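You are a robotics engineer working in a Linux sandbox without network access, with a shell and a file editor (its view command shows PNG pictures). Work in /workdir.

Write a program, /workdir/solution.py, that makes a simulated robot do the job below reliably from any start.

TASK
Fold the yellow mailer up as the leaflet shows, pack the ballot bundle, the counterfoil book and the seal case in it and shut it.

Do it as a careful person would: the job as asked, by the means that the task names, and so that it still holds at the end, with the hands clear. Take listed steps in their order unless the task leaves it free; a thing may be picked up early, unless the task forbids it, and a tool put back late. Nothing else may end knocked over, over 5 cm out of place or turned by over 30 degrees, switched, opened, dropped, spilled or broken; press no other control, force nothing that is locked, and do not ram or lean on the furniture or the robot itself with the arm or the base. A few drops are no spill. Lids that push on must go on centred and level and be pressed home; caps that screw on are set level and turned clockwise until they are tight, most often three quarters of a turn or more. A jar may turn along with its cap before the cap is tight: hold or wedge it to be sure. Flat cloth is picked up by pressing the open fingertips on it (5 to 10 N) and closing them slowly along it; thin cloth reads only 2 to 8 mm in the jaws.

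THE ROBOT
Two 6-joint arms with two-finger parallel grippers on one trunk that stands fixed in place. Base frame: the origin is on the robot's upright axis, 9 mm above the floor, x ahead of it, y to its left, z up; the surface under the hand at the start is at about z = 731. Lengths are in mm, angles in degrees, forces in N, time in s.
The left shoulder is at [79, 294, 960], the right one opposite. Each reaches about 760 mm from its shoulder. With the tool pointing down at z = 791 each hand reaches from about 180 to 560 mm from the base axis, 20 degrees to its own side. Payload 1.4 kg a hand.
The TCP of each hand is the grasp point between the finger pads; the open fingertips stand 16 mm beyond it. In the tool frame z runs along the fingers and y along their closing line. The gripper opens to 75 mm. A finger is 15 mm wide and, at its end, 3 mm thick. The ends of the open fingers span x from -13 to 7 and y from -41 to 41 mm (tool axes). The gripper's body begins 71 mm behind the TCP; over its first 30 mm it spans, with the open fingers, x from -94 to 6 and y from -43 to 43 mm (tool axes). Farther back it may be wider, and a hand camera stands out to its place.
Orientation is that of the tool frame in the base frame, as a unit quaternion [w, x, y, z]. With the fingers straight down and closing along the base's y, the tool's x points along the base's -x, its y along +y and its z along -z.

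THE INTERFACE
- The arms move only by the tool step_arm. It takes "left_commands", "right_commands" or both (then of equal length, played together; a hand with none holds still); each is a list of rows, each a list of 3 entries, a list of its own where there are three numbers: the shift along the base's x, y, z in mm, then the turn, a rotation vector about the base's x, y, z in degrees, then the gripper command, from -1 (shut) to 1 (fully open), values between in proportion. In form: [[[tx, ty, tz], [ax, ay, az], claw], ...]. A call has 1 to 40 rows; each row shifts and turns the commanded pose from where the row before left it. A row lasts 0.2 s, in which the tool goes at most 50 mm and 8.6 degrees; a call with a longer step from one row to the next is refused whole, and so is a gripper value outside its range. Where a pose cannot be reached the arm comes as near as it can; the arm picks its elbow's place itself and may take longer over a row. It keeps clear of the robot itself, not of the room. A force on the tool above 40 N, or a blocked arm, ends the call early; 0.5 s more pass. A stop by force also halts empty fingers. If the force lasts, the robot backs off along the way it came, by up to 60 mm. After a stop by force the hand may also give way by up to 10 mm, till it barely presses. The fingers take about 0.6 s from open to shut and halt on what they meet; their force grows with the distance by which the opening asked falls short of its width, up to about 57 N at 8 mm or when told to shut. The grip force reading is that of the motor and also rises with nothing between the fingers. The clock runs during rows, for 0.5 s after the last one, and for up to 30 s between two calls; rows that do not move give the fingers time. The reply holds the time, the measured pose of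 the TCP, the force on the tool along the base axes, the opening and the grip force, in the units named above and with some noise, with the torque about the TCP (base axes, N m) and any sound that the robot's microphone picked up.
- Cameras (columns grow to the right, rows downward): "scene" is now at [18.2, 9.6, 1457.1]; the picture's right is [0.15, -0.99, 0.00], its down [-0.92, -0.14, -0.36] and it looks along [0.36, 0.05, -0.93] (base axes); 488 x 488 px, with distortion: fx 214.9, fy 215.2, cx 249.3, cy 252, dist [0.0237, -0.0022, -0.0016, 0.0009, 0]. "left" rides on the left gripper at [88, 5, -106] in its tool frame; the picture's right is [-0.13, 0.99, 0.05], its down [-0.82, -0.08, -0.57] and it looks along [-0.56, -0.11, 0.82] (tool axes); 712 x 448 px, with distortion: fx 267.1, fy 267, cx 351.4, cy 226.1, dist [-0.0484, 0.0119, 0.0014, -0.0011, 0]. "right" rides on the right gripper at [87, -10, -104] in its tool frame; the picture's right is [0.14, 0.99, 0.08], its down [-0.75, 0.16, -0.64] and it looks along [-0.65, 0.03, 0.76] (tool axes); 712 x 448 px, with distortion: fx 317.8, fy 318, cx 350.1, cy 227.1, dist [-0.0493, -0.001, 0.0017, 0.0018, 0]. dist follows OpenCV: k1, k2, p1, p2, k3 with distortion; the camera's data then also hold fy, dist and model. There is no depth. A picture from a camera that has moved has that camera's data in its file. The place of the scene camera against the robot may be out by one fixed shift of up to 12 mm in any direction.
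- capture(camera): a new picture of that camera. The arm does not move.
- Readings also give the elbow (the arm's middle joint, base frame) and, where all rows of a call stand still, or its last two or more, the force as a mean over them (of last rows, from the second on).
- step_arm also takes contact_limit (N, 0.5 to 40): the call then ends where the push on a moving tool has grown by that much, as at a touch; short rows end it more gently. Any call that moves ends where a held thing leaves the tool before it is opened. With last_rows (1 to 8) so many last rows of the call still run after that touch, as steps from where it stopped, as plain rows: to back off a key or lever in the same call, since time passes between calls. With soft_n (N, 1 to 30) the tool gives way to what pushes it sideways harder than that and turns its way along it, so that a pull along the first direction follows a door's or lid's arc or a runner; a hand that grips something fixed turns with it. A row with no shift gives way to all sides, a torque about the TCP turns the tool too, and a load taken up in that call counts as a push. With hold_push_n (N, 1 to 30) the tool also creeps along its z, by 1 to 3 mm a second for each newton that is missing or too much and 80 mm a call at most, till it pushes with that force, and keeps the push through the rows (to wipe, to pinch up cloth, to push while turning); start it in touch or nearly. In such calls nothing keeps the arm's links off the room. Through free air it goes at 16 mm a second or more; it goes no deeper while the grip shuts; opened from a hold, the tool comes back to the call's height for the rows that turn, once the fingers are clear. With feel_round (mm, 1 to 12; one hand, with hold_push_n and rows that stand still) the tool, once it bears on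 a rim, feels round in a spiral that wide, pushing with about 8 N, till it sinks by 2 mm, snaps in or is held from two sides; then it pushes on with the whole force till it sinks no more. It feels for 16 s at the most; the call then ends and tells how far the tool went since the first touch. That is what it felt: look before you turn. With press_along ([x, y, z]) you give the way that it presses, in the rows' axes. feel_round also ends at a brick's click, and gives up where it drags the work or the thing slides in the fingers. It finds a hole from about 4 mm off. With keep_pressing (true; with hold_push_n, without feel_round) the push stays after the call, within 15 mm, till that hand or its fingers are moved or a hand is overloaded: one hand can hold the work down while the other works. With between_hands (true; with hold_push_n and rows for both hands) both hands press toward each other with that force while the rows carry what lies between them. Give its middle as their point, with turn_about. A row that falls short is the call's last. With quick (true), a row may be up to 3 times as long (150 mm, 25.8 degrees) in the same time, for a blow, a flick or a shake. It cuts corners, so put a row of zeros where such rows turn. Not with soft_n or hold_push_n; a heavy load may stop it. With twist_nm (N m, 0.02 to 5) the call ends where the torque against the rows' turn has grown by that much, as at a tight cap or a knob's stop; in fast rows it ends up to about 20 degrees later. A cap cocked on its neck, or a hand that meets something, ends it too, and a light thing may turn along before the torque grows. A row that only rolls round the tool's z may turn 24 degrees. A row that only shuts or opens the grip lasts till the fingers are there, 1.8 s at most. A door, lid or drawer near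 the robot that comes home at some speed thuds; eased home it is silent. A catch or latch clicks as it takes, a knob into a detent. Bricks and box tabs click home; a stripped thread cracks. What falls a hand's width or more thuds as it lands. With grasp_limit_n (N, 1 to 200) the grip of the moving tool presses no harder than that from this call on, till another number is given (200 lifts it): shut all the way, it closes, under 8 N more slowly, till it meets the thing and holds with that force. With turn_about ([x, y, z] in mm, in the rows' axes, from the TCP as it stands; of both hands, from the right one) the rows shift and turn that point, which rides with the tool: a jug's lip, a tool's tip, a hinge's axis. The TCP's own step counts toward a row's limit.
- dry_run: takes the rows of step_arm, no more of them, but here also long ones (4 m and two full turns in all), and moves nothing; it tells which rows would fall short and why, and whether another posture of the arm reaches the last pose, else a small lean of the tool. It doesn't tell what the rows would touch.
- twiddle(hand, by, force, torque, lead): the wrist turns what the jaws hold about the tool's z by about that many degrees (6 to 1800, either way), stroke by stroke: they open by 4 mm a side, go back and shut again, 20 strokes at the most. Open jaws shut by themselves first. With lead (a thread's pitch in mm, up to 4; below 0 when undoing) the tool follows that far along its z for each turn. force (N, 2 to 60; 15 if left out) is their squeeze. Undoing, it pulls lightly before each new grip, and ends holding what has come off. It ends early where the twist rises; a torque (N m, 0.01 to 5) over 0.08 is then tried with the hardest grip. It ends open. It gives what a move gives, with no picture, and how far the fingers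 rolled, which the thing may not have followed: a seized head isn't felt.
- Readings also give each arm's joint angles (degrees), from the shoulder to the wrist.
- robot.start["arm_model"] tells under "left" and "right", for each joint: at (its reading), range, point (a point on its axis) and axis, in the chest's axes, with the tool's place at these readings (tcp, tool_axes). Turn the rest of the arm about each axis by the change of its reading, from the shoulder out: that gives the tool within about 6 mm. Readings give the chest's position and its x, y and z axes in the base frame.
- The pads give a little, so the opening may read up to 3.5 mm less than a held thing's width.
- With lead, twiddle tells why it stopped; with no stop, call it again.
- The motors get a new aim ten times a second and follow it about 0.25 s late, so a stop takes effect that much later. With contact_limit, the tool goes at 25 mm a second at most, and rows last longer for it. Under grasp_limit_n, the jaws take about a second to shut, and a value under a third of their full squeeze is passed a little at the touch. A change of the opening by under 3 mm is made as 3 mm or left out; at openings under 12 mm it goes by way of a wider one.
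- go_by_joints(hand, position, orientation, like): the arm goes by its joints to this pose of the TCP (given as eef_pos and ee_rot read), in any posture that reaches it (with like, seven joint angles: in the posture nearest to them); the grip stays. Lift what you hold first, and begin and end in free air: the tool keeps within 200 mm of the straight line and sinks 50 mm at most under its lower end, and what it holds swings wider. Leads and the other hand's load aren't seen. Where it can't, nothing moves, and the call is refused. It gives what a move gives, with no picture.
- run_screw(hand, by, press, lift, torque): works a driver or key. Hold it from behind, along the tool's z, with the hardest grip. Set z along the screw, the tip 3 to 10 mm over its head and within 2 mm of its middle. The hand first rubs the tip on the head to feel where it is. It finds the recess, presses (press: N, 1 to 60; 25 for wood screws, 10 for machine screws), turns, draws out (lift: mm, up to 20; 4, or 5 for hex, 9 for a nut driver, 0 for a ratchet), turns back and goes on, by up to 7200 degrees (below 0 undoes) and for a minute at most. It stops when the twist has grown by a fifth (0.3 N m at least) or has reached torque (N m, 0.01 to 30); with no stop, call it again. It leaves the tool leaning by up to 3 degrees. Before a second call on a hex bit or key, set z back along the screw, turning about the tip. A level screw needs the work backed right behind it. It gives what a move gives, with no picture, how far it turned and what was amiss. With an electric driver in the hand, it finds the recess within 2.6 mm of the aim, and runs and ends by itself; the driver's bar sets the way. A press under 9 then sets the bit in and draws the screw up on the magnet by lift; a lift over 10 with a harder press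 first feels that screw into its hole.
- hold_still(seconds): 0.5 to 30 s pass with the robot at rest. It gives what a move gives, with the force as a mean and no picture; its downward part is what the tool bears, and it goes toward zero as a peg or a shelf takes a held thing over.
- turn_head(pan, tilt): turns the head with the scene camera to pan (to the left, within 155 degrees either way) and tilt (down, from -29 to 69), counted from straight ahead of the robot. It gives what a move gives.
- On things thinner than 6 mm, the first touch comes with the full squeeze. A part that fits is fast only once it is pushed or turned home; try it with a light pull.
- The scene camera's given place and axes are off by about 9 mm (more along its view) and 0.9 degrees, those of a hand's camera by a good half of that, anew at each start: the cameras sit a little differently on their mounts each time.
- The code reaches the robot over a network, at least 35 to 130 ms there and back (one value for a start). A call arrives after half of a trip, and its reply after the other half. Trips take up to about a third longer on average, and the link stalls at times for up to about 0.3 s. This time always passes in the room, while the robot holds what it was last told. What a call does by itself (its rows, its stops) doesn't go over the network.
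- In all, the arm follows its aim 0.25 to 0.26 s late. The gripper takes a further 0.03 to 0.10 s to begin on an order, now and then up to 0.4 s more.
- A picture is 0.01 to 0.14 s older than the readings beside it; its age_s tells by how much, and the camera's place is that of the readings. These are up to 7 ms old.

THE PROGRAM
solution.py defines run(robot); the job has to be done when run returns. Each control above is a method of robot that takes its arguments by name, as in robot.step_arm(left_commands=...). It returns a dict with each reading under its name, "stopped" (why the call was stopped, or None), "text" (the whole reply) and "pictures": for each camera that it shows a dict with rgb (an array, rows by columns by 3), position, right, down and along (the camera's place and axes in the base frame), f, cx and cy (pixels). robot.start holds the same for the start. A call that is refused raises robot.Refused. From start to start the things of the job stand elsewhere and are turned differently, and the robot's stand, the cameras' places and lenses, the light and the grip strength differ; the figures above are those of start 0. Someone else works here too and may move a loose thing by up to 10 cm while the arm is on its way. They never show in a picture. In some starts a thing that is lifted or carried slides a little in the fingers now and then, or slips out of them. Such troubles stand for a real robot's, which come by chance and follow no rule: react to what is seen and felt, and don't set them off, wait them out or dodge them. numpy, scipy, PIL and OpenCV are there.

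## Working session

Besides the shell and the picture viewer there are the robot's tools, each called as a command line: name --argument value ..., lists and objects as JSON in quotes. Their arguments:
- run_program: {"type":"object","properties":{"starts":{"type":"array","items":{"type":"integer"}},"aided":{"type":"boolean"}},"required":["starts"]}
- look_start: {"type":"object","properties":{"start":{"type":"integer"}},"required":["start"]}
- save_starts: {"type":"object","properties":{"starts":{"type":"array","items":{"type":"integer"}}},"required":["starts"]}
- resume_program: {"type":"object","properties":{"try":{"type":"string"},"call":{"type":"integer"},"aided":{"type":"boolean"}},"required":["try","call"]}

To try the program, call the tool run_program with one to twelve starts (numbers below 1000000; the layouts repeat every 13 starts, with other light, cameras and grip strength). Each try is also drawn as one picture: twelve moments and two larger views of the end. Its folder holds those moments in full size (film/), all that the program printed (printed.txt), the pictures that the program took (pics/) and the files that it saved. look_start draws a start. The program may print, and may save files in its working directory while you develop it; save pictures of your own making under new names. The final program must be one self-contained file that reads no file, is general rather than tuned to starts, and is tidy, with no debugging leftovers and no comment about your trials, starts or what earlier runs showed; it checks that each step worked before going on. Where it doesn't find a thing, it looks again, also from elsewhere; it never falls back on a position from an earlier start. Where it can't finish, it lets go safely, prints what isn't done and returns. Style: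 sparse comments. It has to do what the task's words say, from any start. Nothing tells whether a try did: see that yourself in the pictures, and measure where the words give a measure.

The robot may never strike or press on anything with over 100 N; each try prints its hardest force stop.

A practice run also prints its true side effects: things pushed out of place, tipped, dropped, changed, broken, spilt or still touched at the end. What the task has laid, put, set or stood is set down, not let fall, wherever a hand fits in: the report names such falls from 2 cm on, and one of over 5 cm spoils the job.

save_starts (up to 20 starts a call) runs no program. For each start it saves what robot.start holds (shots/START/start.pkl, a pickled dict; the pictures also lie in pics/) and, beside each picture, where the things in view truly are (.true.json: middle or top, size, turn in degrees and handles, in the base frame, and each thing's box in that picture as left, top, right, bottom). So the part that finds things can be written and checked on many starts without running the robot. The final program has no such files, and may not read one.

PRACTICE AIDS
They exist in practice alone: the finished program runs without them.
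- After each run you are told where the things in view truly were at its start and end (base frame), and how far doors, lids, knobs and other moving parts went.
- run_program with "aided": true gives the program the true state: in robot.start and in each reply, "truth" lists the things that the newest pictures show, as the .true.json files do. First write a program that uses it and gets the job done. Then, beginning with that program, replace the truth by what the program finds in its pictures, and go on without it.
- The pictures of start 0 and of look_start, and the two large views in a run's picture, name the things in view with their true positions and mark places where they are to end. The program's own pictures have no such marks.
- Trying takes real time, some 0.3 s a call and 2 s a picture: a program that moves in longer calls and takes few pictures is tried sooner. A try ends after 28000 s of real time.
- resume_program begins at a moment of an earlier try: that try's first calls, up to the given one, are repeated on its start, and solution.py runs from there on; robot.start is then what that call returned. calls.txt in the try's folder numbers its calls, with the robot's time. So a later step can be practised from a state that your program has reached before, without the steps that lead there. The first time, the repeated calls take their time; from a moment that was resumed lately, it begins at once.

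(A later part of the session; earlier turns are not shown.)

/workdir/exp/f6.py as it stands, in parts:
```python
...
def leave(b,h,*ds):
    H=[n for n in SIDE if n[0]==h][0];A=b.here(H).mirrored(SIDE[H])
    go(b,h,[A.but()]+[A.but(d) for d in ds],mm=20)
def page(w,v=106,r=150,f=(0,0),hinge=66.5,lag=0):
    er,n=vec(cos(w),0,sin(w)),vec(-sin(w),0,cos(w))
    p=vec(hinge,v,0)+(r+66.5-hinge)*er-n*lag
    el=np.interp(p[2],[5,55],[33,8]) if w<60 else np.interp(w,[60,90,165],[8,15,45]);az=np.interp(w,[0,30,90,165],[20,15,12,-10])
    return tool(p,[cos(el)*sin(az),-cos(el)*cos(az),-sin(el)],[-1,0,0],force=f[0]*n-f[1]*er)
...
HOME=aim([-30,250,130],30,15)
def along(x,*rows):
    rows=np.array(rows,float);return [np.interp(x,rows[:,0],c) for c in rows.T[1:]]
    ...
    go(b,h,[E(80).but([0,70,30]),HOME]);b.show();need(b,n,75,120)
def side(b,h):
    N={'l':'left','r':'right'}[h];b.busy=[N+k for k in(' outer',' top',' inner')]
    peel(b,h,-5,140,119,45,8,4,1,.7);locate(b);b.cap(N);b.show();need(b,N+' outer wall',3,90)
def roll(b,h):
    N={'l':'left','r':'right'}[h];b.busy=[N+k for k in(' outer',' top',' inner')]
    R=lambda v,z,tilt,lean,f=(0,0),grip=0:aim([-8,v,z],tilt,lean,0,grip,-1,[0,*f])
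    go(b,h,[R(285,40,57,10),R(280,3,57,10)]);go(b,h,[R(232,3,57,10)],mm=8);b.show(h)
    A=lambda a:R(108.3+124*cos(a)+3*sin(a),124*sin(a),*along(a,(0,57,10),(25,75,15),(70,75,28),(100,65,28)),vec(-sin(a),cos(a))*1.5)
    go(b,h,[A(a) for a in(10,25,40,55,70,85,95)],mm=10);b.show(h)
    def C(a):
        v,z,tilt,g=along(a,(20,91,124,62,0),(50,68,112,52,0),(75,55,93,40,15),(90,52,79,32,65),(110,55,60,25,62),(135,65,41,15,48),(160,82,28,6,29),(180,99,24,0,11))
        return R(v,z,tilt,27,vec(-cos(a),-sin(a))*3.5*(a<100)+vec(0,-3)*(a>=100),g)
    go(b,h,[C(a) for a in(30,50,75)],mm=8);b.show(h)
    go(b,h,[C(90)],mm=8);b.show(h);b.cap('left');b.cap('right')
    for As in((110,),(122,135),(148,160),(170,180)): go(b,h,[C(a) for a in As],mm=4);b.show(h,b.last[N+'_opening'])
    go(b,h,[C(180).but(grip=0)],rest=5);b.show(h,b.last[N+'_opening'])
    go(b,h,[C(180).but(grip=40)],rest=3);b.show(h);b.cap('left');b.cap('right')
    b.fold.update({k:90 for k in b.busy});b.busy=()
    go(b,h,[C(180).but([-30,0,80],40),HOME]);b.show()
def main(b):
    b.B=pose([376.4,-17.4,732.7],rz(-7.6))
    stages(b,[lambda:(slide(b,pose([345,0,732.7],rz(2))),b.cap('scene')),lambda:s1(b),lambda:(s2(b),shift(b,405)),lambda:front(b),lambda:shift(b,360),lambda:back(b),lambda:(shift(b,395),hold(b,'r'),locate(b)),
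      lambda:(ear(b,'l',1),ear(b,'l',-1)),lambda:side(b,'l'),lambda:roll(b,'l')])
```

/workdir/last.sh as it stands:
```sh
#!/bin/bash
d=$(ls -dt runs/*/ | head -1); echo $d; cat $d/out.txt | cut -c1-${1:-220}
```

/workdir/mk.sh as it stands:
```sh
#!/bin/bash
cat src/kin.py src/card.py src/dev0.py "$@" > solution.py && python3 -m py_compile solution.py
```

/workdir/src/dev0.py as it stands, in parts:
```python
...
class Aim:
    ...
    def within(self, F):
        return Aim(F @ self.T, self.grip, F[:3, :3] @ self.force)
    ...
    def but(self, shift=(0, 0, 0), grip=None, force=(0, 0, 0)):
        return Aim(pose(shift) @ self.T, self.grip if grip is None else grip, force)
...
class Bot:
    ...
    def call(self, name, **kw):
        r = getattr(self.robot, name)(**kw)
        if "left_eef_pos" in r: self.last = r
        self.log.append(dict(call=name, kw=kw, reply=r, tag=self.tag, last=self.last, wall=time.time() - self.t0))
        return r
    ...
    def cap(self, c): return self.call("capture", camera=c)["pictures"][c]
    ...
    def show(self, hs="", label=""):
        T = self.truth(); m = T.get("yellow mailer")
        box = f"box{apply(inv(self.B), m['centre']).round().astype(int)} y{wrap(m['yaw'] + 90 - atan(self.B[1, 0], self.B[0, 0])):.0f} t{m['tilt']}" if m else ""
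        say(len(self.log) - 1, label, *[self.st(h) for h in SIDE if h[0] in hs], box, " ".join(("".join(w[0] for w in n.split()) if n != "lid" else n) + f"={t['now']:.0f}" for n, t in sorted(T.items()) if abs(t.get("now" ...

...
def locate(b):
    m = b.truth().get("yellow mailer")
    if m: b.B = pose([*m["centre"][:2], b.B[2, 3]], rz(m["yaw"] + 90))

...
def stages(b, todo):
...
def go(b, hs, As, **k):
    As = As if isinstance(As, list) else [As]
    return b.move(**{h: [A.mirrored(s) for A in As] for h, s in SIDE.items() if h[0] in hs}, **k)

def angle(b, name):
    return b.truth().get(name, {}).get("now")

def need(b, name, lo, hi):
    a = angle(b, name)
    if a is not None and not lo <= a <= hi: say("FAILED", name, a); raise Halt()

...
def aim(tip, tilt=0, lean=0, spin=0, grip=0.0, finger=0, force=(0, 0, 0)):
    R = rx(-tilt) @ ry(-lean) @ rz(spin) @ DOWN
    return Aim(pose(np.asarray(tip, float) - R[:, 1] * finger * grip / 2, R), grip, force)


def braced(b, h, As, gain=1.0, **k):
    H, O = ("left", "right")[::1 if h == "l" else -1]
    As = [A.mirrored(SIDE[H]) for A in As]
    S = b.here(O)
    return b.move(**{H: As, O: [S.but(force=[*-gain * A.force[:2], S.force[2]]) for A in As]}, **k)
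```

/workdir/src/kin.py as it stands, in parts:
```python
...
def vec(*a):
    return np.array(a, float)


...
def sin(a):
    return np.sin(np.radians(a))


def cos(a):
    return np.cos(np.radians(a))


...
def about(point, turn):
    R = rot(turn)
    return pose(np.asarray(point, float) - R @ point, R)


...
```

View /workdir/tmp/a.png

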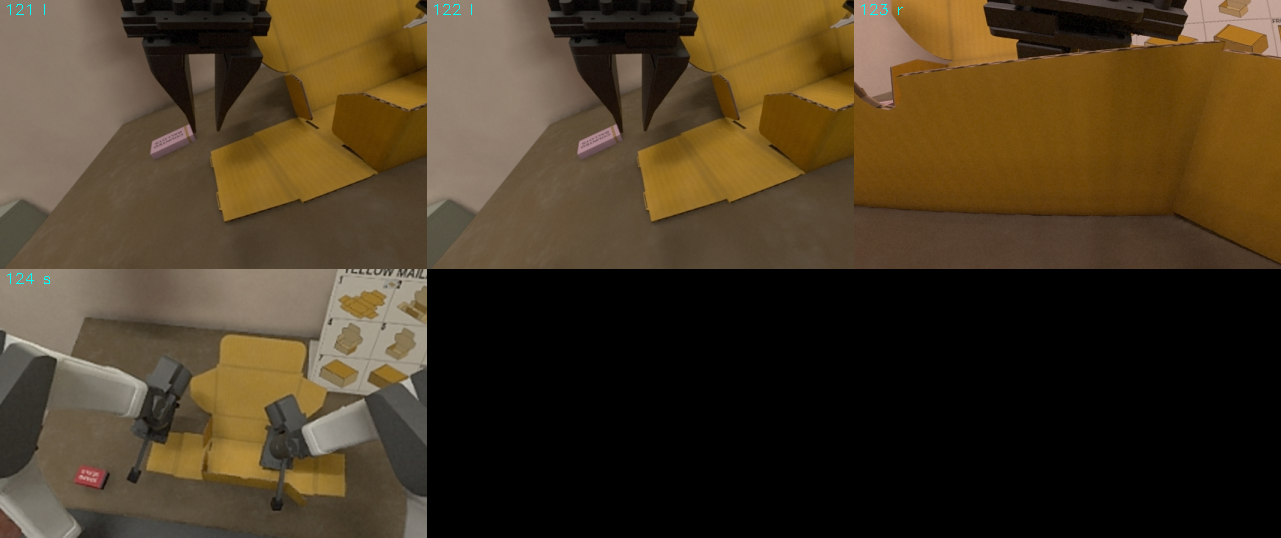

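```bash
cd /workdir && python3 - <<'E'
s=open('exp/f6.py').read()
a=s.index('def side(');e=s.index('    A=lambda a:R(')
s=s[:a]+'''def side(b,h):
    o='lr'[h=='l'];N={'l':'left','r':'right'}[h];b.busy=[N+k for k in(' outer',' top',' inner')]+['front']
    R=lambda v,z,tilt,lean,u=-25:aim([u,v,z],tilt,lean)
    def G(w,r,grip,f=0,up=0):
        return aim([-66.5-r*cos(w),65,r*sin(w)],30,90-w,-90,grip,force=[0,0,-f]).within(about([66.5,0,0],[0,up,0]))
    leave(b,o,[-20,0,95]);w=angle(b,'front wall') or 85
    go(b,o,[G(w,100,40),G(w,45,40)]);go(b,o,G(w,45,0),grasp_limit_n=20,rest=3);b.show(o,b.last['right_opening'])
    go(b,o,[G(88,45,0,-1,a) for a in(6,13)],mm=6);b.show(o)
    go(b,h,[R(285,40,57,10),R(280,4,57,10)]);b.cap(N);go(b,h,[R(235,4,57,10)],mm=8);b.show(h)
    go(b,o,[G(88,45,0),G(88,45,0,8)],mm=6);b.show(o)
def roll(b,h):
    N={'l':'left','r':'right'}[h];b.busy=[N+k for k in(' outer',' top',' inner')];locate(b)
    R=lambda v,z,tilt,lean,f=(0,0),grip=0:aim([-8,v,z],tilt,lean,0,grip,-1,[0,*f])
'''+s[e:]
s=s.replace("go(b,h,[A(a) for a in(10,25,40,55,70,85,95)],mm=10);b.show(h)","braced(b,h,[A(a) for a in(10,25,40,55)],mm=10);b.show(h);braced(b,h,[A(a) for a in(70,85,95)],mm=10);b.show(h);need(b,N+' outer wall',50,120)")
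s=s.replace("go(b,h,[C(a) for a in(30,50,75)]","braced(b,h,[C(a) for a in(30,50,75)]").replace("go(b,h,[C(90)]","braced(b,h,[C(90)]").replace("go(b,h,[C(a) for a in As]","braced(b,h,[C(a) for a in As]")
open('exp/f6.py','w').write(s)
E
./mk.sh exp/f6.py;python3 fake.py 138
```

```text
call 149 right {'tip/front': -1, 'finger/front': -1}
call 150 right {'tip/front': -1, 'finger/front': -1}
call 151 right {'tip/front': -1, 'finger/front': -1}
call 152 left {'tip/left front ear': -1, 'finger/left front ear': -1}
call 152 right {'tip/front': -1, 'finger/front': -1}
call 155 left {'tip/left front ear': 5}
call 155 right {'tip/front': -1, 'finger/front': -1}
call 156 left {'tip/left front ear': 8}
call 156 right {'tip/front': -1, 'finger/front': -1}
call 157 left {'tip/left front ear': 9}
call 157 right {'tip/front': -1, 'finger/front': -1}
call 158 left {'tip/left front ear': -1, 'finger/left front ear': 0, 'finger/left back ear': 4, 'tip/left back ear': 6}
call 158 right {'tip/front': -1, 'finger/front': -1}
call 159 left {'tip/left front ear': -1, 'finger/left front ear': -1, 'tip/left back ear': 6, 'finger/left back ear': 3}
call 160 left {'tip/left front ear': 4, 'finger/left front ear': 5, 'tip/left back ear': 8, 'finger/left back ear': 7}

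time 273 calls 164
```

resume_program --try "045_start0" --call 112 --aided true

```text
start 0: the program ran to its end; ended at 281 s after 25 calls; force stops 0; side effects: returns front is still touched; picture: runs/049_start0/film.png
truly, at the start (base frame, mm): yellow mailer middle [376.0, -17.0, 733.0], turned -98.0 degrees; ballot bundle middle [529.0, 334.0, 739.0], turned 98.0 degrees; yellow mailer inside top [380.0, -18.0, 734.0], turned -98.0 degrees; counterfoil book middle [549.0, -268.0, 739.0], turned 46.0 degrees; seal case middle [283.0, 393.0, 739.0], turned 85.0 degrees; yellow mailer left inner wall middle [406.0, 205.0, 733.0], turned to 0.0 degrees (shut 90.0, open 0.0); yellow mailer left wall top middle [401.0, 166.0, 733.0], turned to 0.0 degrees (shut 90.0, open 0.0); yellow mailer left front ear middle [294.0, 130.0, 733.0], turned to -0.0 degrees (shut 90.0, open 0.0); yellow mailer left outer wall middle [396.0, 126.0, 733.0], turned to 0.0 degrees (shut 90.0, open 0.0); yellow mailer left back ear middle [495.0, 103.0, 733.0], turned to 0.0 degrees (shut 90.0, open 0.0); yellow mailer front wall middle [275.0, -4.0, 733.0], turned to 0.0 degrees (shut 90.0, open 0.0); yellow mailer right inner wall middle [347.0, -240.0, 733.0], turned to 0.0 degrees (shut 90.0, open 0.0); yellow mailer right wall top middle [352.0, -201.0, 733.0], turned to 0.0 degrees (shut 90.0, open 0.0); yellow mailer back wall middle [479.0, -31.0, 733.0], turned to 0.0 degrees (shut 90.0, open 0.0); yellow mailer left lid wing middle [596.0, 79.0, 733.0], turned to 0.0 degrees (shut 90.0, open 0.0); yellow mailer right outer wall middle [357.0, -161.0, 733.0], turned to -0.0 degrees (shut 90.0, open 0.0)
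truly, at the end (base frame, mm): yellow mailer middle [378.0, 3.0, 733.0], turned -91.0 degrees; ballot bundle middle [529.0, 334.0, 739.0], turned 98.0 degrees; yellow mailer inside top [382.0, 3.0, 734.0], turned -91.0 degrees; counterfoil book middle [549.0, -268.0, 739.0], turned 46.0 degrees; seal case middle [283.0, 393.0, 739.0], turned 85.0 degrees; yellow mailer right front ear middle [293.0, -127.0, 767.0], turned to -31.0 degrees (shut 90.0, open 0.0); yellow mailer front wall middle [310.0, 4.0, 769.0], turned to 88.0 degrees (shut 90.0, open 0.0); yellow mailer left inner wall middle [379.0, 169.0, 820.0], turned to 44.9 degrees (shut 90.0, open 0.0); yellow mailer right outer wall middle [376.0, -142.0, 733.0], turned to 0.0 degrees (shut 90.0, open 0.0); yellow mailer left wall top middle [379.0, 171.0, 781.0], turned to 12.6 degrees (shut 90.0, open 0.0); yellow mailer right wall top middle [376.0, -182.0, 733.0], turned to -0.1 degrees (shut 90.0, open 0.0); yellow mailer right back ear middle [458.0, -132.0, 765.0], turned to -7.9 degrees (shut 90.0, open 0.0); yellow mailer right inner wall middle [376.0, -221.0, 733.0], turned to 0.1 degrees (shut 90.0, open 0.0); yellow mailer left outer wall middle [379.0, 140.0, 756.0], turned to 38.9 degrees (shut 90.0, open 0.0); yellow mailer back wall middle [456.0, 3.0, 767.0], turned to 70.7 degrees (shut 90.0, open 0.0); yellow mailer left lid wing middle [482.0, 125.0, 867.0], turned to 21.7 degrees (shut 90.0, open 0.0)
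truly, parts that move: yellow mailer left inner wall turns from 90 (shut) to 0 (open) degrees: 0 at the start, 0 to 97.8 on the way, 44.9 at the end; yellow mailer left wall top turns from 90 (shut) to 0 (open) degrees: 0 at the start, -0.1 to 31.2 on the way, 12.6 at the end; yellow mailer left front ear turns from 90 (shut) to 0 (open) degrees: -0 at the start, -0 to 108.6 on the way, 92 at the end; yellow mailer left outer wall turns from 90 (shut) to 0 (open) degrees: 0 at the start, 0 to 90.8 on the way, 38.9 at the end; yellow mailer left back ear turns from 90 (shut) to 0 (open) degrees: 0 at the start, 0 to 94.5 on the way, 89.4 at the end; yellow mailer front wall turns from 90 (shut) to 0 (open) degrees: 0 at the start, 0 to 89.2 on the way, 88 at the end; yellow mailer right inner wall turns from 90 (shut) to 0 (open) degrees: 0 at the start, 0 to 0.1 on the way, 0.1 at the end; yellow mailer right wall top turns from 90 (shut) to 0 (open) degrees: 0 at the start, -0.1 to 0 on the way, -0.1 at the end
```

```bash
cd /workdir && ./last.sh 200; python3 sheet.py 049_start0 3 0.6
```

```text
runs/049_start0/
-- 8
115 2.4 r[-77.  -67.8  38.4] e[-4.1 -2.8 -6.1] F[-1  0  2] box[-5 -2  0] y-4 t0 bw=68 fw=83 lfe=92 rbe=-11 rfe=-31
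116  r[-54.2 -65.4  71. ] e[ 0.3 -0.4 -3.1] F[-3 -2  0] box[ 1  6 17] y-2 t15 bw=68 fw=86 lfe=92 rbe=-8 rfe=-31
119  l[-22.2 241.5   0.8] e[ 2.8  6.5 -3.2] F[ 1  3 -2] box[ 0 -5 18] y-3 t12 bw=68 fw=89 lbe=79 lfe=92 low=3 lwt=1 rbe=-8 rfe=-31
120  r[-74.9 -73.3  37.9] e[-6.9 -8.3 -7.1] F[2 2 6] box[-5 -7  0] y-4 t0 bw=68 fw=88 lbe=79 lfe=92 liw=3 low=6 lwt=4 rbe=-8 rfe=-31
121 == mark t=256 box[-5 -7  0] y-4 t0 bw=68 fw=88 lbe=79 lfe=92 liw=3 low=6 lwt=4 rbe=-8 rfe=-31
-- 9
122  l[-11.4 180.3 100.8] e[-3.4 -1.6 -0.8] F[ 2  3 -3] box[0 0 0] y1 t0 fw=88 lbe=79 lfe=92 liw=7 llw=22 low=52 lwt=8 rbe=-8 rfe=-31
123  l[-12.5 100.2 122.6] e[-4.5 -0.3 -0.9] F[ 0  2 -2] box[-1  0  0] y1 t0 fw=88 lbe=91 lfe=92 liw=7 llw=22 low=90 lwt=8 rbe=-8 rfe=-31
124  l[-10.2  58.   86.4] e[-2.2 -2.8 -1.7] F[-1  1  5] box[-1  0  0] y1 t0 bw=68 fw=88 lbe=94 lfe=92 liw=60 llw=22 low=90 lwt=31 rfe=-31
125  l[-11.2  46.8  92.4] e[ -3.2 -32.7  30.7] F[-6  0 16] box[-1  0  0] y1 t0 bw=68 fw=88 lbe=90 lfe=92 liw=91 llw=22 low=90 lwt=14 rfe=-31
128 60.2 l[-10.6  45.   87. ] e[ -2.6 -38.1  40.1] F[-10   4  24] box[0 0 0] y1 t0 bw=69 fw=88 lbe=92 lfe=109 liw=93 low=91 lwt=13 rfe=-31
129 47.3 l[-0.5 41.5 77.4] e[  7.5 -46.7  42.6] F[-5 -2 17] box[0 0 0] y1 t0 bw=69 fw=88 lbe=92 lfe=105 liw=94 low=91 lwt=12 rfe=-31
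130 27.8 l[ 9.6 44.9 68.5] e[ 17.6 -51.5  42. ] F[-7 -1 22] box[0 0 0] y1 t0 bw=69 fw=88 lbe=91 lfe=97 liw=97 low=90 lwt=11 rfe=-31
131 10.1 l[21.1 48.4 63. ] e[ 29.1 -56.1  39. ] F[-5 -3 14] box[0 0 0] y1 t0 bw=70 fw=88 lbe=89 lfe=92 liw=98 llw=22 low=90 lwt=12 rfe=-31
132 0.0 l[24.5 52.4 61.9] e[ 32.5 -52.1  37.9] F[-1 -3  9] box[0 0 0] y1 t0 bw=70 fw=88 lbe=89 lfe=92 liw=97 llw=22 low=90 lwt=13 rfe=-31
133  l[28.2 42.2 66. ] e[ 36.2 -62.3  42. ] F[-2 -5  9] box[4 5 0] y2 t0 bw=70 fw=87 lbe=89 lfe=92 liw=98 low=90 lwt=13 rfe=-31
136  box[-5  9  0] y3 t0 bw=71 fw=88 liw=45 llw=22 low=39 lwt=13 rbe=-8 rfe=-31
137 == mark t=281 box[-5  9  0] y3 t0 bw=71 fw=88 liw=45 llw=22 low=39 lwt=13 rbe=-8 rfe=-31
wall 84
runs/049_start0 (538, 1281, 3)
```

View /workdir/tmp/a.png

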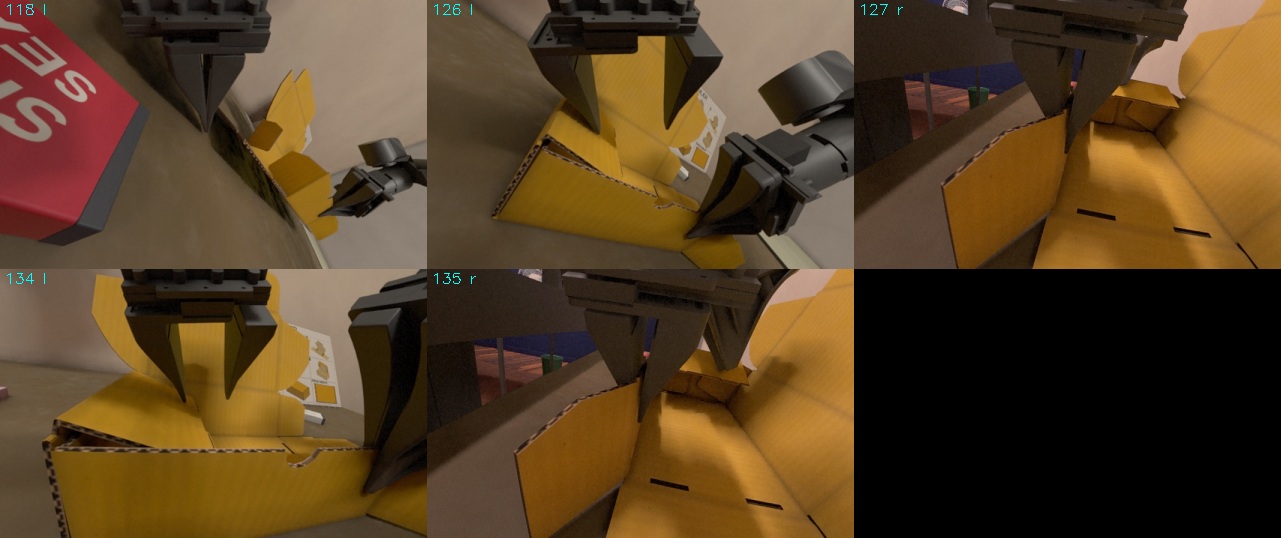

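```bash
cd /workdir && python3 - <<'E'
s=open('exp/f6.py').read()
s=s.replace("vec(-sin(a),cos(a))*1.5)","vec(-sin(a),cos(a))*1.5,np.interp(a,[50,90],[0,62]))").replace("(100,65,28)","(100,60,28)")
s=s.replace("(20,91,124,62,0),(50,68,112,52,0),(75,55,93,40,15),(90,52,79,32,65),(110,55,60,25,62),(135,65,41,15,48)","(20,91,124,55,65),(50,68,112,40,66),(75,55,93,27,68),(90,52,79,24,68),(110,55,60,18,61),(135,65,41,10,48)")
open('exp/f6.py','w').write(s)
E
./mk.sh exp/f6.py;python3 fake.py 149 | grep -v right
```

```text
call 156 left {'tip/left front ear': 10}
call 157 left {'tip/left front ear': 9}
call 158 left {'tip/left front ear': -1, 'finger/left front ear': 0, 'finger/left back ear': 4, 'tip/left back ear': 6}
call 159 left {'tip/left front ear': -1, 'finger/left front ear': -1, 'tip/left back ear': 6, 'finger/left back ear': 3}
call 160 left {'tip/left front ear': 4, 'finger/left front ear': 5, 'tip/left back ear': 8, 'finger/left back ear': 7}

time 272 calls 164
```

resume_program --try "049_start0" --call 121 --aided true

```text
start 0: the program ran to its end; ended at 288 s after 16 calls; force stops 0; side effects: returns front is still touched; picture: runs/050_start0/film.png
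truly, at the start (base frame, mm): yellow mailer middle [376.0, -17.0, 733.0], turned -98.0 degrees; ballot bundle middle [529.0, 334.0, 739.0], turned 98.0 degrees; yellow mailer inside top [380.0, -18.0, 734.0], turned -98.0 degrees; counterfoil book middle [549.0, -268.0, 739.0], turned 46.0 degrees; seal case middle [283.0, 393.0, 739.0], turned 85.0 degrees; yellow mailer left inner wall middle [406.0, 205.0, 733.0], turned to 0.0 degrees (shut 90.0, open 0.0); yellow mailer left wall top middle [401.0, 166.0, 733.0], turned to 0.0 degrees (shut 90.0, open 0.0); yellow mailer left front ear middle [294.0, 130.0, 733.0], turned to -0.0 degrees (shut 90.0, open 0.0); yellow mailer left outer wall middle [396.0, 126.0, 733.0], turned to 0.0 degrees (shut 90.0, open 0.0); yellow mailer left back ear middle [495.0, 103.0, 733.0], turned to 0.0 degrees (shut 90.0, open 0.0); yellow mailer front wall middle [275.0, -4.0, 733.0], turned to 0.0 degrees (shut 90.0, open 0.0); yellow mailer right inner wall middle [347.0, -240.0, 733.0], turned to 0.0 degrees (shut 90.0, open 0.0); yellow mailer right wall top middle [352.0, -201.0, 733.0], turned to 0.0 degrees (shut 90.0, open 0.0); yellow mailer back wall middle [479.0, -31.0, 733.0], turned to 0.0 degrees (shut 90.0, open 0.0); yellow mailer left lid wing middle [596.0, 79.0, 733.0], turned to 0.0 degrees (shut 90.0, open 0.0); yellow mailer right outer wall middle [357.0, -161.0, 733.0], turned to -0.0 degrees (shut 90.0, open 0.0)
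truly, at the end (base frame, mm): yellow mailer middle [380.0, -6.0, 733.0], turned -92.0 degrees; ballot bundle middle [529.0, 334.0, 739.0], turned 98.0 degrees; yellow mailer inside top [384.0, -6.0, 734.0], turned -92.0 degrees; counterfoil book middle [549.0, -268.0, 739.0], turned 46.0 degrees; seal case middle [283.0, 393.0, 739.0], turned 85.0 degrees; yellow mailer right front ear middle [292.0, -133.0, 768.0], turned to -31.0 degrees (shut 90.0, open 0.0); yellow mailer front wall middle [313.0, -3.0, 769.0], turned to 88.4 degrees (shut 90.0, open 0.0); yellow mailer right outer wall middle [375.0, -151.0, 733.0], turned to 0.0 degrees (shut 90.0, open 0.0); yellow mailer right wall top middle [373.0, -190.0, 733.0], turned to -0.1 degrees (shut 90.0, open 0.0); yellow mailer left wall top middle [386.0, 150.0, 793.0], turned to 18.4 degrees (shut 90.0, open 0.0); yellow mailer left inner wall middle [385.0, 126.0, 822.0], turned to 64.3 degrees (shut 90.0, open 0.0); yellow mailer right back ear middle [455.0, -143.0, 766.0], turned to -7.9 degrees (shut 90.0, open 0.0); yellow mailer right inner wall middle [372.0, -230.0, 733.0], turned to 0.1 degrees (shut 90.0, open 0.0); yellow mailer back wall middle [457.0, -9.0, 768.0], turned to 74.2 degrees (shut 90.0, open 0.0); yellow mailer left outer wall middle [385.0, 126.0, 761.0], turned to 51.0 degrees (shut 90.0, open 0.0); yellow mailer left lid wing middle [479.0, 113.0, 869.0], turned to 21.7 degrees (shut 90.0, open 0.0)
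truly, parts that move: yellow mailer left inner wall turns from 90 (shut) to 0 (open) degrees: 0 at the start, 0 to 108.3 on the way, 64.3 at the end; yellow mailer left wall top turns from 90 (shut) to 0 (open) degrees: 0 at the start, -0.1 to 36.1 on the way, 18.4 at the end; yellow mailer left front ear turns from 90 (shut) to 0 (open) degrees: -0 at the start, -0 to 97.8 on the way, 92.1 at the end; yellow mailer left outer wall turns from 90 (shut) to 0 (open) degrees: 0 at the start, 0 to 90.5 on the way, 51 at the end; yellow mailer left back ear turns from 90 (shut) to 0 (open) degrees: 0 at the start, 0 to 95.6 on the way, 89.5 at the end; yellow mailer front wall turns from 90 (shut) to 0 (open) degrees: 0 at the start, 0 to 89.2 on the way, 88.4 at the end; yellow mailer right inner wall turns from 90 (shut) to 0 (open) degrees: 0 at the start, 0 to 0.1 on the way, 0.1 at the end; yellow mailer right wall top turns from 90 (shut) to 0 (open) degrees: 0 at the start, -0.1 to 0 on the way, -0.1 at the end
```

```bash
cd /workdir && ./last.sh 200; python3 sheet.py 050_start0 2 0.8
```

```text
runs/050_start0/
-- 9
122  l[-11.5 181.8  97. ] e[-3.5 -1.1 -0.8] F[ 2  1 -4] box[-1  1  0] y1 t0 fw=88 lbe=79 lfe=92 liw=7 llw=22 low=52 lwt=7 rbe=-8 rfe=-31
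123  l[-12.  114.4  95.5] e[-4.  -0.4 -0.5] F[ 1  1 -1] box[-1  1  0] y1 t0 fw=88 lbe=91 lfe=92 liw=7 llw=22 low=90 lwt=8 rbe=-8 rfe=-31
124  l[-10.4  87.4  72.9] e[-2.4  2.1 -4.7] F[-2  2  3] box[-1  1  0] y1 t0 bw=68 fw=88 lbe=96 lfe=92 liw=44 llw=22 low=90 lwt=36 rfe=-31
125  l[-10.2  88.   61.3] e[-2.2  5.  -3.9] F[-1  3  6] box[-1  1  0] y1 t0 bw=68 fw=88 lbe=94 lfe=93 liw=70 llw=22 low=90 lwt=26 rfe=-31
128 61.0 l[-7.5 81.  57.1] e[ 0.5 -3.   6.5] F[-4  5 11] box[-1  0  0] y1 t0 bw=68 fw=88 lbe=92 lfe=98 liw=87 llw=22 low=90 lwt=17 rfe=-31
129 54.5 l[-5.5 80.7 56. ] e[ 2.5 -7.9 19.1] F[-8 10 19] box[ 1 -1  0] y1 t0 bw=69 fw=88 lbe=90 lfe=94 liw=102 llw=22 low=90 lwt=7 rfe=-31
130 53.0 l[-4.9 81.  53.5] e[  3.1 -15.5  27. ] F[-9 10 26] box[ 1 -2  0] y0 t0 bw=69 fw=88 lbe=90 lfe=92 liw=104 llw=22 low=90 lwt=6 rfe=-31
131 51.6 l[-4.6 81.  52.1] e[  3.4 -23.5  28.1] F[-9 12 25] box[ 2 -2  0] y0 t0 bw=70 fw=88 lbe=90 lfe=94 liw=105 llw=22 low=90 lwt=8 rfe=-31
132 51.6 l[-1.  79.8 54.3] e[  7.  -24.7  30.3] F[-8  7 22] box[ 3 -3  0] y-1 t0 bw=70 fw=88 lbe=90 lfe=94 liw=105 llw=22 low=90 lwt=8 rfe=-31
133  l[ 0.9 86.3 52.3] e[  8.9 -18.2  28.3] F[-10   3  22] box[ 3 -3  0] y-1 t0 bw=74 fw=87 lbe=90 lfe=92 liw=108 llw=22 low=90 lwt=16 rfe=-31
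136  box[-2  0  0] y2 t0 bw=74 fw=88 liw=64 llw=22 low=51 lwt=18 rbe=-8 rfe=-31
137 == mark t=288 box[-2  0  0] y2 t0 bw=74 fw=88 liw=64 llw=22 low=51 lwt=18 rbe=-8 rfe=-31
wall 59
runs/050_start0 (716, 1140, 3)
```

View /workdir/tmp/a.png

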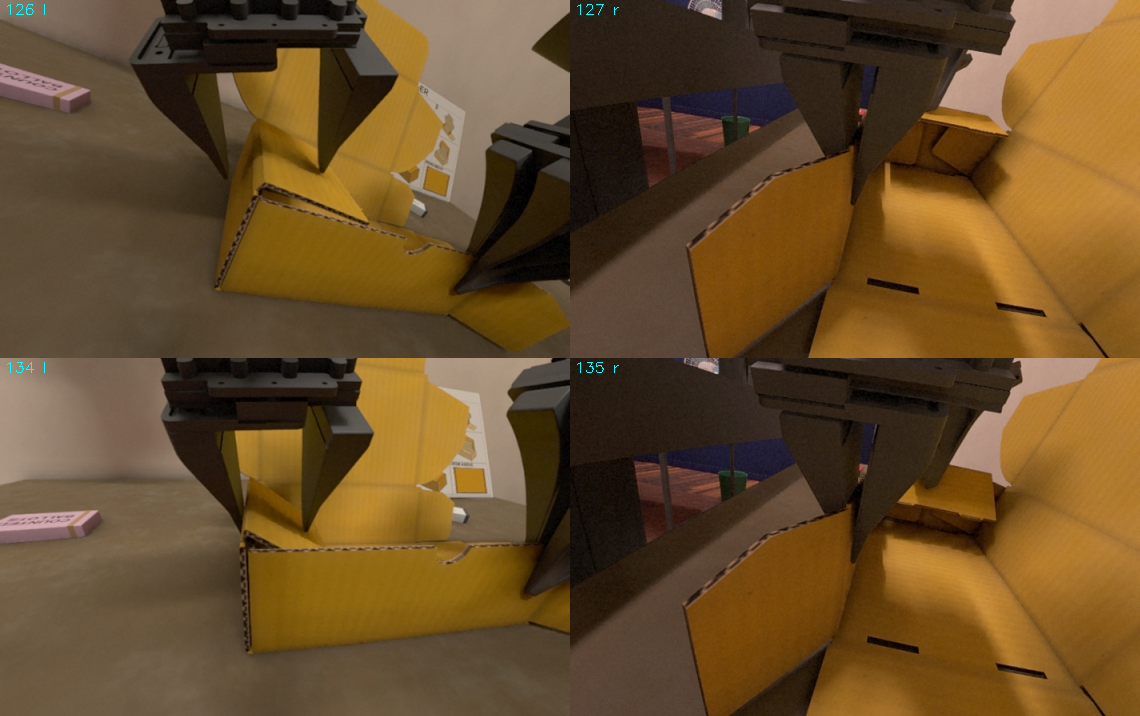

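```bash
cd /workdir && cat > exp/p1.py <<'E'
def main(b):
    def many():
        locate(b)
        A=lambda a,f=0:aim([-8,108.3+124*cos(a)+3*sin(a),124*sin(a)],*along(a,(0,57,10),(25,75,15),(70,75,28),(100,60,28)),force=[0,-f*sin(a),f*cos(a)])
        for wait in(0,0,0,10,0,30,30):
            braced(b,'l',[A(a,1.5) for a in(10,25,40,55,70,85)],mm=20);a0=angle(b,'left outer wall')
            if wait: b.call('hold_still',seconds=wait)
            b.show('l')
            braced(b,'l',[A(a) for a in(85,70,55,40,25,10)],mm=12);b.show('',f'wait {wait}')
        go(b,'l',[A(10).but([0,50,0]),A(10).but([0,50,90]),aim([110,200,100],60,25)])
        P=lambda w,r,f=(0,0):page(w,65,r,f,lag=4)
        go(b,'l',[page(52,130,100),P(55,100)])
        for wait in(0,20):
            go(b,'l',[P(75,100,(1,0)),P(95,100,(2,0))],mm=10)
            if wait: b.call('hold_still',seconds=wait)
            b.show('l');go(b,'l',[P(75,100),P(60,100)],mm=8);b.show()
    stages(b,[lambda:0]*9+[many])
E
./mk.sh exp/f6.py exp/p1.py
```

```text
(no output)
```

resume_program --try "049_start0" --call 121 --aided true

```text
start 0: the program ran to its end; ended at 409 s after 25 calls; force stops 0; side effects: returns front is still touched; returns left inner is still touched; picture: runs/051_start0/film.png
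truly, at the start (base frame, mm): yellow mailer middle [376.0, -17.0, 733.0], turned -98.0 degrees; ballot bundle middle [529.0, 334.0, 739.0], turned 98.0 degrees; yellow mailer inside top [380.0, -18.0, 734.0], turned -98.0 degrees; counterfoil book middle [549.0, -268.0, 739.0], turned 46.0 degrees; seal case middle [283.0, 393.0, 739.0], turned 85.0 degrees; yellow mailer left inner wall middle [406.0, 205.0, 733.0], turned to 0.0 degrees (shut 90.0, open 0.0); yellow mailer left wall top middle [401.0, 166.0, 733.0], turned to 0.0 degrees (shut 90.0, open 0.0); yellow mailer left front ear middle [294.0, 130.0, 733.0], turned to -0.0 degrees (shut 90.0, open 0.0); yellow mailer left outer wall middle [396.0, 126.0, 733.0], turned to 0.0 degrees (shut 90.0, open 0.0); yellow mailer left back ear middle [495.0, 103.0, 733.0], turned to 0.0 degrees (shut 90.0, open 0.0); yellow mailer front wall middle [275.0, -4.0, 733.0], turned to 0.0 degrees (shut 90.0, open 0.0); yellow mailer right inner wall middle [347.0, -240.0, 733.0], turned to 0.0 degrees (shut 90.0, open 0.0); yellow mailer right wall top middle [352.0, -201.0, 733.0], turned to 0.0 degrees (shut 90.0, open 0.0); yellow mailer back wall middle [479.0, -31.0, 733.0], turned to 0.0 degrees (shut 90.0, open 0.0); yellow mailer left lid wing middle [596.0, 79.0, 733.0], turned to 0.0 degrees (shut 90.0, open 0.0); yellow mailer right outer wall middle [357.0, -161.0, 733.0], turned to -0.0 degrees (shut 90.0, open 0.0)
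truly, at the end (base frame, mm): yellow mailer middle [375.0, -3.0, 733.0], turned -91.0 degrees; ballot bundle middle [529.0, 334.0, 739.0], turned 98.0 degrees; yellow mailer inside top [379.0, -3.0, 734.0], turned -91.0 degrees; counterfoil book middle [549.0, -268.0, 739.0], turned 46.0 degrees; seal case middle [283.0, 393.0, 739.0], turned 85.0 degrees; yellow mailer right front ear middle [291.0, -133.0, 768.0], turned to -31.0 degrees (shut 90.0, open 0.0); yellow mailer front wall middle [308.0, -2.0, 769.0], turned to 88.9 degrees (shut 90.0, open 0.0); yellow mailer left lid wing middle [450.0, 119.0, 872.0], turned to 22.2 degrees (shut 90.0, open 0.0); yellow mailer lid middle [459.0, -4.0, 870.0], turned to 0.3 degrees (shut 90.0, open 0.0); yellow mailer back wall middle [446.0, -3.0, 769.0], turned to 82.6 degrees (shut 90.0, open 0.0); yellow mailer left back ear middle [417.0, 105.0, 772.0], turned to 84.1 degrees (shut 90.0, open 0.0); yellow mailer right outer wall middle [374.0, -148.0, 733.0], turned to 0.5 degrees (shut 90.0, open 0.0); yellow mailer right wall top middle [373.0, -188.0, 734.0], turned to -0.1 degrees (shut 90.0, open 0.0); yellow mailer left wall top middle [376.0, 141.0, 800.0], turned to 1.8 degrees (shut 90.0, open 0.0); yellow mailer left outer wall middle [376.0, 123.0, 765.0], turned to 61.9 degrees (shut 90.0, open 0.0); yellow mailer right back ear middle [449.0, -138.0, 767.0], turned to -7.9 degrees (shut 90.0, open 0.0)
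truly, parts that move: yellow mailer left inner wall turns from 90 (shut) to 0 (open) degrees: 0 at the start, 0 to 6.3 on the way, 1.6 at the end; yellow mailer left wall top turns from 90 (shut) to 0 (open) degrees: 0 at the start, 0 to 7.1 on the way, 1.8 at the end; yellow mailer left front ear turns from 90 (shut) to 0 (open) degrees: -0 at the start, -0 to 92 on the way, 91.9 at the end; yellow mailer left outer wall turns from 90 (shut) to 0 (open) degrees: 0 at the start, 0 to 84.8 on the way, 61.9 at the end; yellow mailer left back ear turns from 90 (shut) to 0 (open) degrees: 0 at the start, 0 to 88.6 on the way, 84.1 at the end; yellow mailer front wall turns from 90 (shut) to 0 (open) degrees: 0 at the start, 0 to 92 on the way, 88.9 at the end; yellow mailer right inner wall turns from 90 (shut) to 0 (open) degrees: 0 at the start, 0 to 0.1 on the way, 0.1 at the end; yellow mailer right wall top turns from 90 (shut) to 0 (open) degrees: 0 at the start, -0.1 to 0 on the way, -0.1 at the end
```

```bash
cd /workdir && ./last.sh 200
```

```text
runs/051_start0/
-- 9
122  l[-11.9 122.2 122.6] e[-3.9  0.1 -0.9] F[ 2  0 -2] box[0 0 0] y1 t0 fw=88 lbe=86 lfe=92 liw=6 llw=22 low=81 lwt=7 rbe=-8 rfe=-31
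123 wait 0 box[0 0 0] y1 t0 fw=88 lbe=79 lfe=92 liw=1 low=37 lwt=1 rbe=-8 rfe=-31
124  l[-14.  121.5 122.1] e[-6.  -0.6 -1.4] F[-1  0 -1] box[-1  0  0] y1 t0 fw=88 lbe=87 lfe=92 liw=3 llw=22 low=84 lwt=4 rbe=-8 rfe=-31
125 wait 0 box[-1  0  0] y1 t0 fw=88 lbe=79 lfe=92 liw=1 low=40 lwt=1 rbe=-8 rfe=-31
126  l[-12.7 122.5 122.6] e[-4.7  0.4 -1. ] F[ 0  0 -2] box[-1  1  0] y1 t0 fw=88 lbe=87 lfe=92 liw=3 llw=22 low=84 lwt=4 rbe=-8 rfe=-31
127 wait 0 box[-1  1  0] y1 t0 fw=88 lbe=79 lfe=92 liw=1 low=41 lwt=1 rbe=-8 rfe=-31
129  l[-12.8 121.3 122.4] e[-4.8 -0.8 -1.1] F[ 1  1 -2] box[-1  1  0] y1 t0 fw=88 lbe=87 lfe=92 liw=3 llw=22 low=84 lwt=4 rbe=-8 rfe=-31
130 wait 10 box[-1  1  0] y1 t0 fw=88 lbe=79 lfe=92 liw=1 low=46 lwt=1 rbe=-8 rfe=-31
131  l[-11.5 121.4 123.9] e[-3.5 -0.7  0.3] F[ 1  2 -2] box[-1  1  0] y1 t0 fw=88 lbe=87 lfe=92 liw=3 llw=22 low=84 lwt=3 rbe=-8 rfe=-31
132 wait 0 box[-1  1  0] y1 t0 fw=88 lbe=79 lfe=92 liw=1 low=46 lwt=1 rbe=-8 rfe=-31
134  l[-12.1 121.  122.2] e[-4.1 -1.1 -1.3] F[ 0  1 -2] box[-1  1  0] y1 t0 fw=88 lbe=87 lfe=92 liw=2 llw=22 low=85 lwt=3 rbe=-8 rfe=-31
135 wait 30 box[-2  1  0] y1 t0 fw=88 lbe=79 lfe=92 liw=1 low=46 lwt=1 rbe=-8 rfe=-31
137  l[-12.4 123.  121.9] e[-4.4  0.9 -1.6] F[ 0  2 -2] box[-2  1  0] y1 t0 fw=88 lbe=87 lfe=92 liw=2 llw=22 low=84 lwt=3 rbe=-8 rfe=-31
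138 wait 30 box[-2  1  0] y1 t0 fw=88 lbe=79 lfe=92 liw=1 low=46 lwt=1 rbe=-8 rfe=-31
141  l[57.8 67.4 95.8] e[-4.   2.4 -4.2] F[ 4  1 -2] box[-8  4  4] y5 t3 bw=91 fw=92 lbe=88 lfe=92 liw=1 llw=22 low=65 lwt=1 rfe=-31 row=1
142  box[-6  3  0] y3 t0 bw=83 fw=89 lbe=84 llw=22 low=62 lwt=2 rbe=-8 rfe=-31 row=1
144  l[56.4 66.7 97.4] e[-5.4  1.7 -2.6] F[ 3  1 -1] box[-9  4  3] y5 t3 bw=91 fw=92 lbe=89 liw=2 llw=22 low=64 lwt=2 rfe=-31 row=1
145  box[-7  3  0] y4 t0 bw=83 fw=89 lbe=84 llw=22 low=62 lwt=2 rbe=-8 rfe=-31
146 == mark t=409 box[-7  3  0] y3 t0 bw=83 fw=89 lbe=84 llw=22 low=62 lwt=2 rbe=-8 rfe=-31
wall 219
```

```bash
cd /workdir && python3 - <<'E'
s=open('exp/f6.py').read()
s=s.replace("def side(b,h):","""def restore(b,h):
    P=lambda w,r,f=(0,0):page(w,65,r,f,lag=4)
    go(b,h,[aim([110,200,100],60,25),page(52,130,100),P(55,100)])
    braced(b,h,[P(75,100,(1,0)),P(93,100,(2,0))],mm=10);b.show(h)
    braced(b,h,[P(75,100),P(65,100)],mm=8);go(b,h,[page(62,130,100),aim([110,200,100],60,25),HOME]);b.show()
def side(b,h):""")
s=s.replace("lambda:side(b,'l')","lambda:(restore(b,'l'),side(b,'l'))")
open('exp/f6.py','w').write(s)
E
./mk.sh exp/f6.py
```

```text
(no output)
```

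resume_program --try "045_start0" --call 112 --aided true

```text
start 0: the program ran to its end; ended at 290 s after 29 calls; force stops 0; side effects: returns front is still touched; picture: runs/052_start0/film.png
truly, at the start (base frame, mm): yellow mailer middle [376.0, -17.0, 733.0], turned -98.0 degrees; ballot bundle middle [529.0, 334.0, 739.0], turned 98.0 degrees; yellow mailer inside top [380.0, -18.0, 734.0], turned -98.0 degrees; counterfoil book middle [549.0, -268.0, 739.0], turned 46.0 degrees; seal case middle [283.0, 393.0, 739.0], turned 85.0 degrees; yellow mailer left inner wall middle [406.0, 205.0, 733.0], turned to 0.0 degrees (shut 90.0, open 0.0); yellow mailer left wall top middle [401.0, 166.0, 733.0], turned to 0.0 degrees (shut 90.0, open 0.0); yellow mailer left front ear middle [294.0, 130.0, 733.0], turned to -0.0 degrees (shut 90.0, open 0.0); yellow mailer left outer wall middle [396.0, 126.0, 733.0], turned to 0.0 degrees (shut 90.0, open 0.0); yellow mailer left back ear middle [495.0, 103.0, 733.0], turned to 0.0 degrees (shut 90.0, open 0.0); yellow mailer front wall middle [275.0, -4.0, 733.0], turned to 0.0 degrees (shut 90.0, open 0.0); yellow mailer right inner wall middle [347.0, -240.0, 733.0], turned to 0.0 degrees (shut 90.0, open 0.0); yellow mailer right wall top middle [352.0, -201.0, 733.0], turned to 0.0 degrees (shut 90.0, open 0.0); yellow mailer back wall middle [479.0, -31.0, 733.0], turned to 0.0 degrees (shut 90.0, open 0.0); yellow mailer left lid wing middle [596.0, 79.0, 733.0], turned to 0.0 degrees (shut 90.0, open 0.0); yellow mailer right outer wall middle [357.0, -161.0, 733.0], turned to -0.0 degrees (shut 90.0, open 0.0)
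truly, at the end (base frame, mm): yellow mailer middle [376.0, -4.0, 733.0], turned -92.0 degrees; ballot bundle middle [529.0, 334.0, 739.0], turned 98.0 degrees; yellow mailer inside top [380.0, -4.0, 734.0], turned -92.0 degrees; counterfoil book middle [549.0, -268.0, 739.0], turned 46.0 degrees; seal case middle [283.0, 393.0, 739.0], turned 85.0 degrees; yellow mailer right front ear middle [290.0, -133.0, 768.0], turned to -31.1 degrees (shut 90.0, open 0.0); yellow mailer front wall middle [309.0, -2.0, 769.0], turned to 89.1 degrees (shut 90.0, open 0.0); yellow mailer right outer wall middle [373.0, -149.0, 733.0], turned to 0.1 degrees (shut 90.0, open 0.0); yellow mailer right wall top middle [371.0, -189.0, 733.0], turned to -0.1 degrees (shut 90.0, open 0.0); yellow mailer left wall top middle [380.0, 151.0, 793.0], turned to 26.3 degrees (shut 90.0, open 0.0); yellow mailer left inner wall middle [380.0, 123.0, 818.0], turned to 65.6 degrees (shut 90.0, open 0.0); yellow mailer right back ear middle [452.0, -141.0, 766.0], turned to -10.2 degrees (shut 90.0, open 0.0); yellow mailer right inner wall middle [370.0, -228.0, 733.0], turned to 0.1 degrees (shut 90.0, open 0.0); yellow mailer back wall middle [450.0, -6.0, 769.0], turned to 78.5 degrees (shut 90.0, open 0.0); yellow mailer left outer wall middle [380.0, 127.0, 761.0], turned to 50.6 degrees (shut 90.0, open 0.0); yellow mailer left lid wing middle [463.0, 116.0, 871.0], turned to 22.6 degrees (shut 90.0, open 0.0)
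truly, parts that move: yellow mailer left inner wall turns from 90 (shut) to 0 (open) degrees: 0 at the start, 0 to 114.6 on the way, 65.6 at the end; yellow mailer left wall top turns from 90 (shut) to 0 (open) degrees: 0 at the start, -0.1 to 55 on the way, 26.3 at the end; yellow mailer left front ear turns from 90 (shut) to 0 (open) degrees: -0 at the start, -0 to 93.2 on the way, 92 at the end; yellow mailer left outer wall turns from 90 (shut) to 0 (open) degrees: 0 at the start, 0 to 90.4 on the way, 50.6 at the end; yellow mailer left back ear turns from 90 (shut) to 0 (open) degrees: 0 at the start, 0 to 97.8 on the way, 89.4 at the end; yellow mailer front wall turns from 90 (shut) to 0 (open) degrees: 0 at the start, 0 to 89.1 on the way, 89.1 at the end; yellow mailer right inner wall turns from 90 (shut) to 0 (open) degrees: 0 at the start, 0 to 0.1 on the way, 0.1 at the end; yellow mailer right wall top turns from 90 (shut) to 0 (open) degrees: 0 at the start, -0.1 to 0 on the way, -0.1 at the end
```

```bash
cd /workdir && ./last.sh 200; python3 sheet.py 052_start0 2 0.8
```

```text
runs/052_start0/
-- 8
114  l[72.9 68.4 97.1] e[ 7.6  3.4 -2.9] F[7 0 0] box[-2  1  0] y1 t0 bw=92 fw=82 lbe=79 lfe=92 llw=23 lid=4 rbe=-11 rfe=-36
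116  box[-2  1  0] y1 t0 bw=83 fw=82 lfe=92 llw=23 lid=1 rbe=-11 rfe=-36
119 2.4 r[-76.6 -68.1  37.8] e[-3.7 -3.1 -6.8] F[-1  0  0] box[-4 -4  0] y-4 t0 bw=81 fw=83 lfe=92 rbe=-11 rfe=-31
120  r[-55.2 -65.1  71.1] e[-0.7 -0.1 -3. ] F[-1 -1  0] box[ 0  5 18] y-2 t15 bw=76 fw=86 lfe=92 rbe=-10 rfe=-31
123  l[-23.2 241.2   1.2] e[ 1.8  6.2 -2.8] F[ 1  4 -1] box[-1 -5 18] y-3 t13 bw=75 fw=89 lbe=79 lfe=92 low=3 lwt=1 rbe=-10 rfe=-31
124  r[-76.4 -73.7  36.9] e[-8.3 -8.7 -8.1] F[1 0 4] box[-6 -8  0] y-3 t0 bw=74 fw=88 lbe=79 lfe=92 liw=3 low=5 lwt=4 rbe=-10 rfe=-31
125 == mark t=267 box[-6 -8  0] y-3 t0 bw=74 fw=88 lbe=79 lfe=92 liw=3 low=5 lwt=4 rbe=-10 rfe=-31
-- 9
126  l[-11.7 181.3  96.8] e[-3.7 -1.6 -1. ] F[ 1  2 -3] box[-1  0  0] y0 t0 fw=89 lbe=79 lfe=92 liw=7 llw=23 low=52 lwt=8 rbe=-10 rfe=-31
127  l[-13.9 114.7  95.1] e[-5.9 -0.1 -0.9] F[ 0  1 -1] box[-1  0  0] y0 t0 fw=89 lbe=91 lfe=92 liw=7 llw=23 low=90 lwt=8 rbe=-10 rfe=-31
128  l[-10.2  85.6  74. ] e[-2.2  0.3 -3.5] F[0 0 4] box[-1  0  0] y0 t0 bw=74 fw=89 lbe=98 lfe=92 liw=22 llw=23 low=90 lwt=55 lid=1 rfe=-31
129  l[-10.4  85.5  61.1] e[-2.4  2.4 -4.1] F[-1  1  4] box[-1  0  0] y0 t0 bw=74 fw=89 lbe=96 lfe=92 liw=48 llw=23 low=90 lwt=48 rbe=-10 rfe=-31
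132 61.0 l[-10.4  81.4  49.6] e[-2.4 -2.7 -0.9] F[-2  0  4] box[-1  0  0] y0 t0 bw=75 fw=89 lbe=94 lfe=92 liw=75 llw=23 low=90 lwt=37 rfe=-31
133 48.5 l[-9.9 84.8 45.3] e[-1.9 -3.8  8.4] F[-6  4 13] box[-1  0  0] y0 t0 bw=75 fw=89 lbe=92 lfe=93 liw=98 llw=23 low=90 lwt=27 rfe=-31
134 40.1 l[-9.2 88.8 42.6] e[-1.2 -7.6 16.1] F[-7  3 19] box[-1  0  0] y0 t0 bw=76 fw=88 lbe=90 lfe=92 liw=110 llw=23 low=90 lwt=23 rfe=-31
135 36.0 l[-9.2 91.2 40.8] e[ -1.2 -13.3  16.8] F[-8  3 20] box[-1  0  0] y0 t0 bw=76 fw=88 lbe=90 lfe=92 liw=112 llw=23 low=90 lwt=27 rfe=-31
136 29.3 l[-7.9 94.6 40.7] e[ 0.1 -9.9 16.7] F[-7  3 15] box[-1  0  0] y0 t0 bw=78 fw=88 lbe=90 lfe=92 liw=115 llw=23 low=90 lwt=33 rfe=-31
137  l[-2.4 90.6 35.5] e[  5.6 -13.9  11.5] F[-3  1  7] box[-1  0  0] y0 t0 bw=79 fw=88 lbe=89 lfe=92 liw=108 llw=23 low=89 lwt=35 rfe=-31
140  box[-5  3  0] y1 t0 bw=78 fw=89 liw=66 llw=23 low=51 lwt=26 rbe=-10 rfe=-31
141 == mark t=290 box[-5  3  0] y1 t0 bw=78 fw=89 liw=66 llw=23 low=51 lwt=26 rbe=-10 rfe=-31
wall 79
runs/052_start0 (1074, 1140, 3)
```

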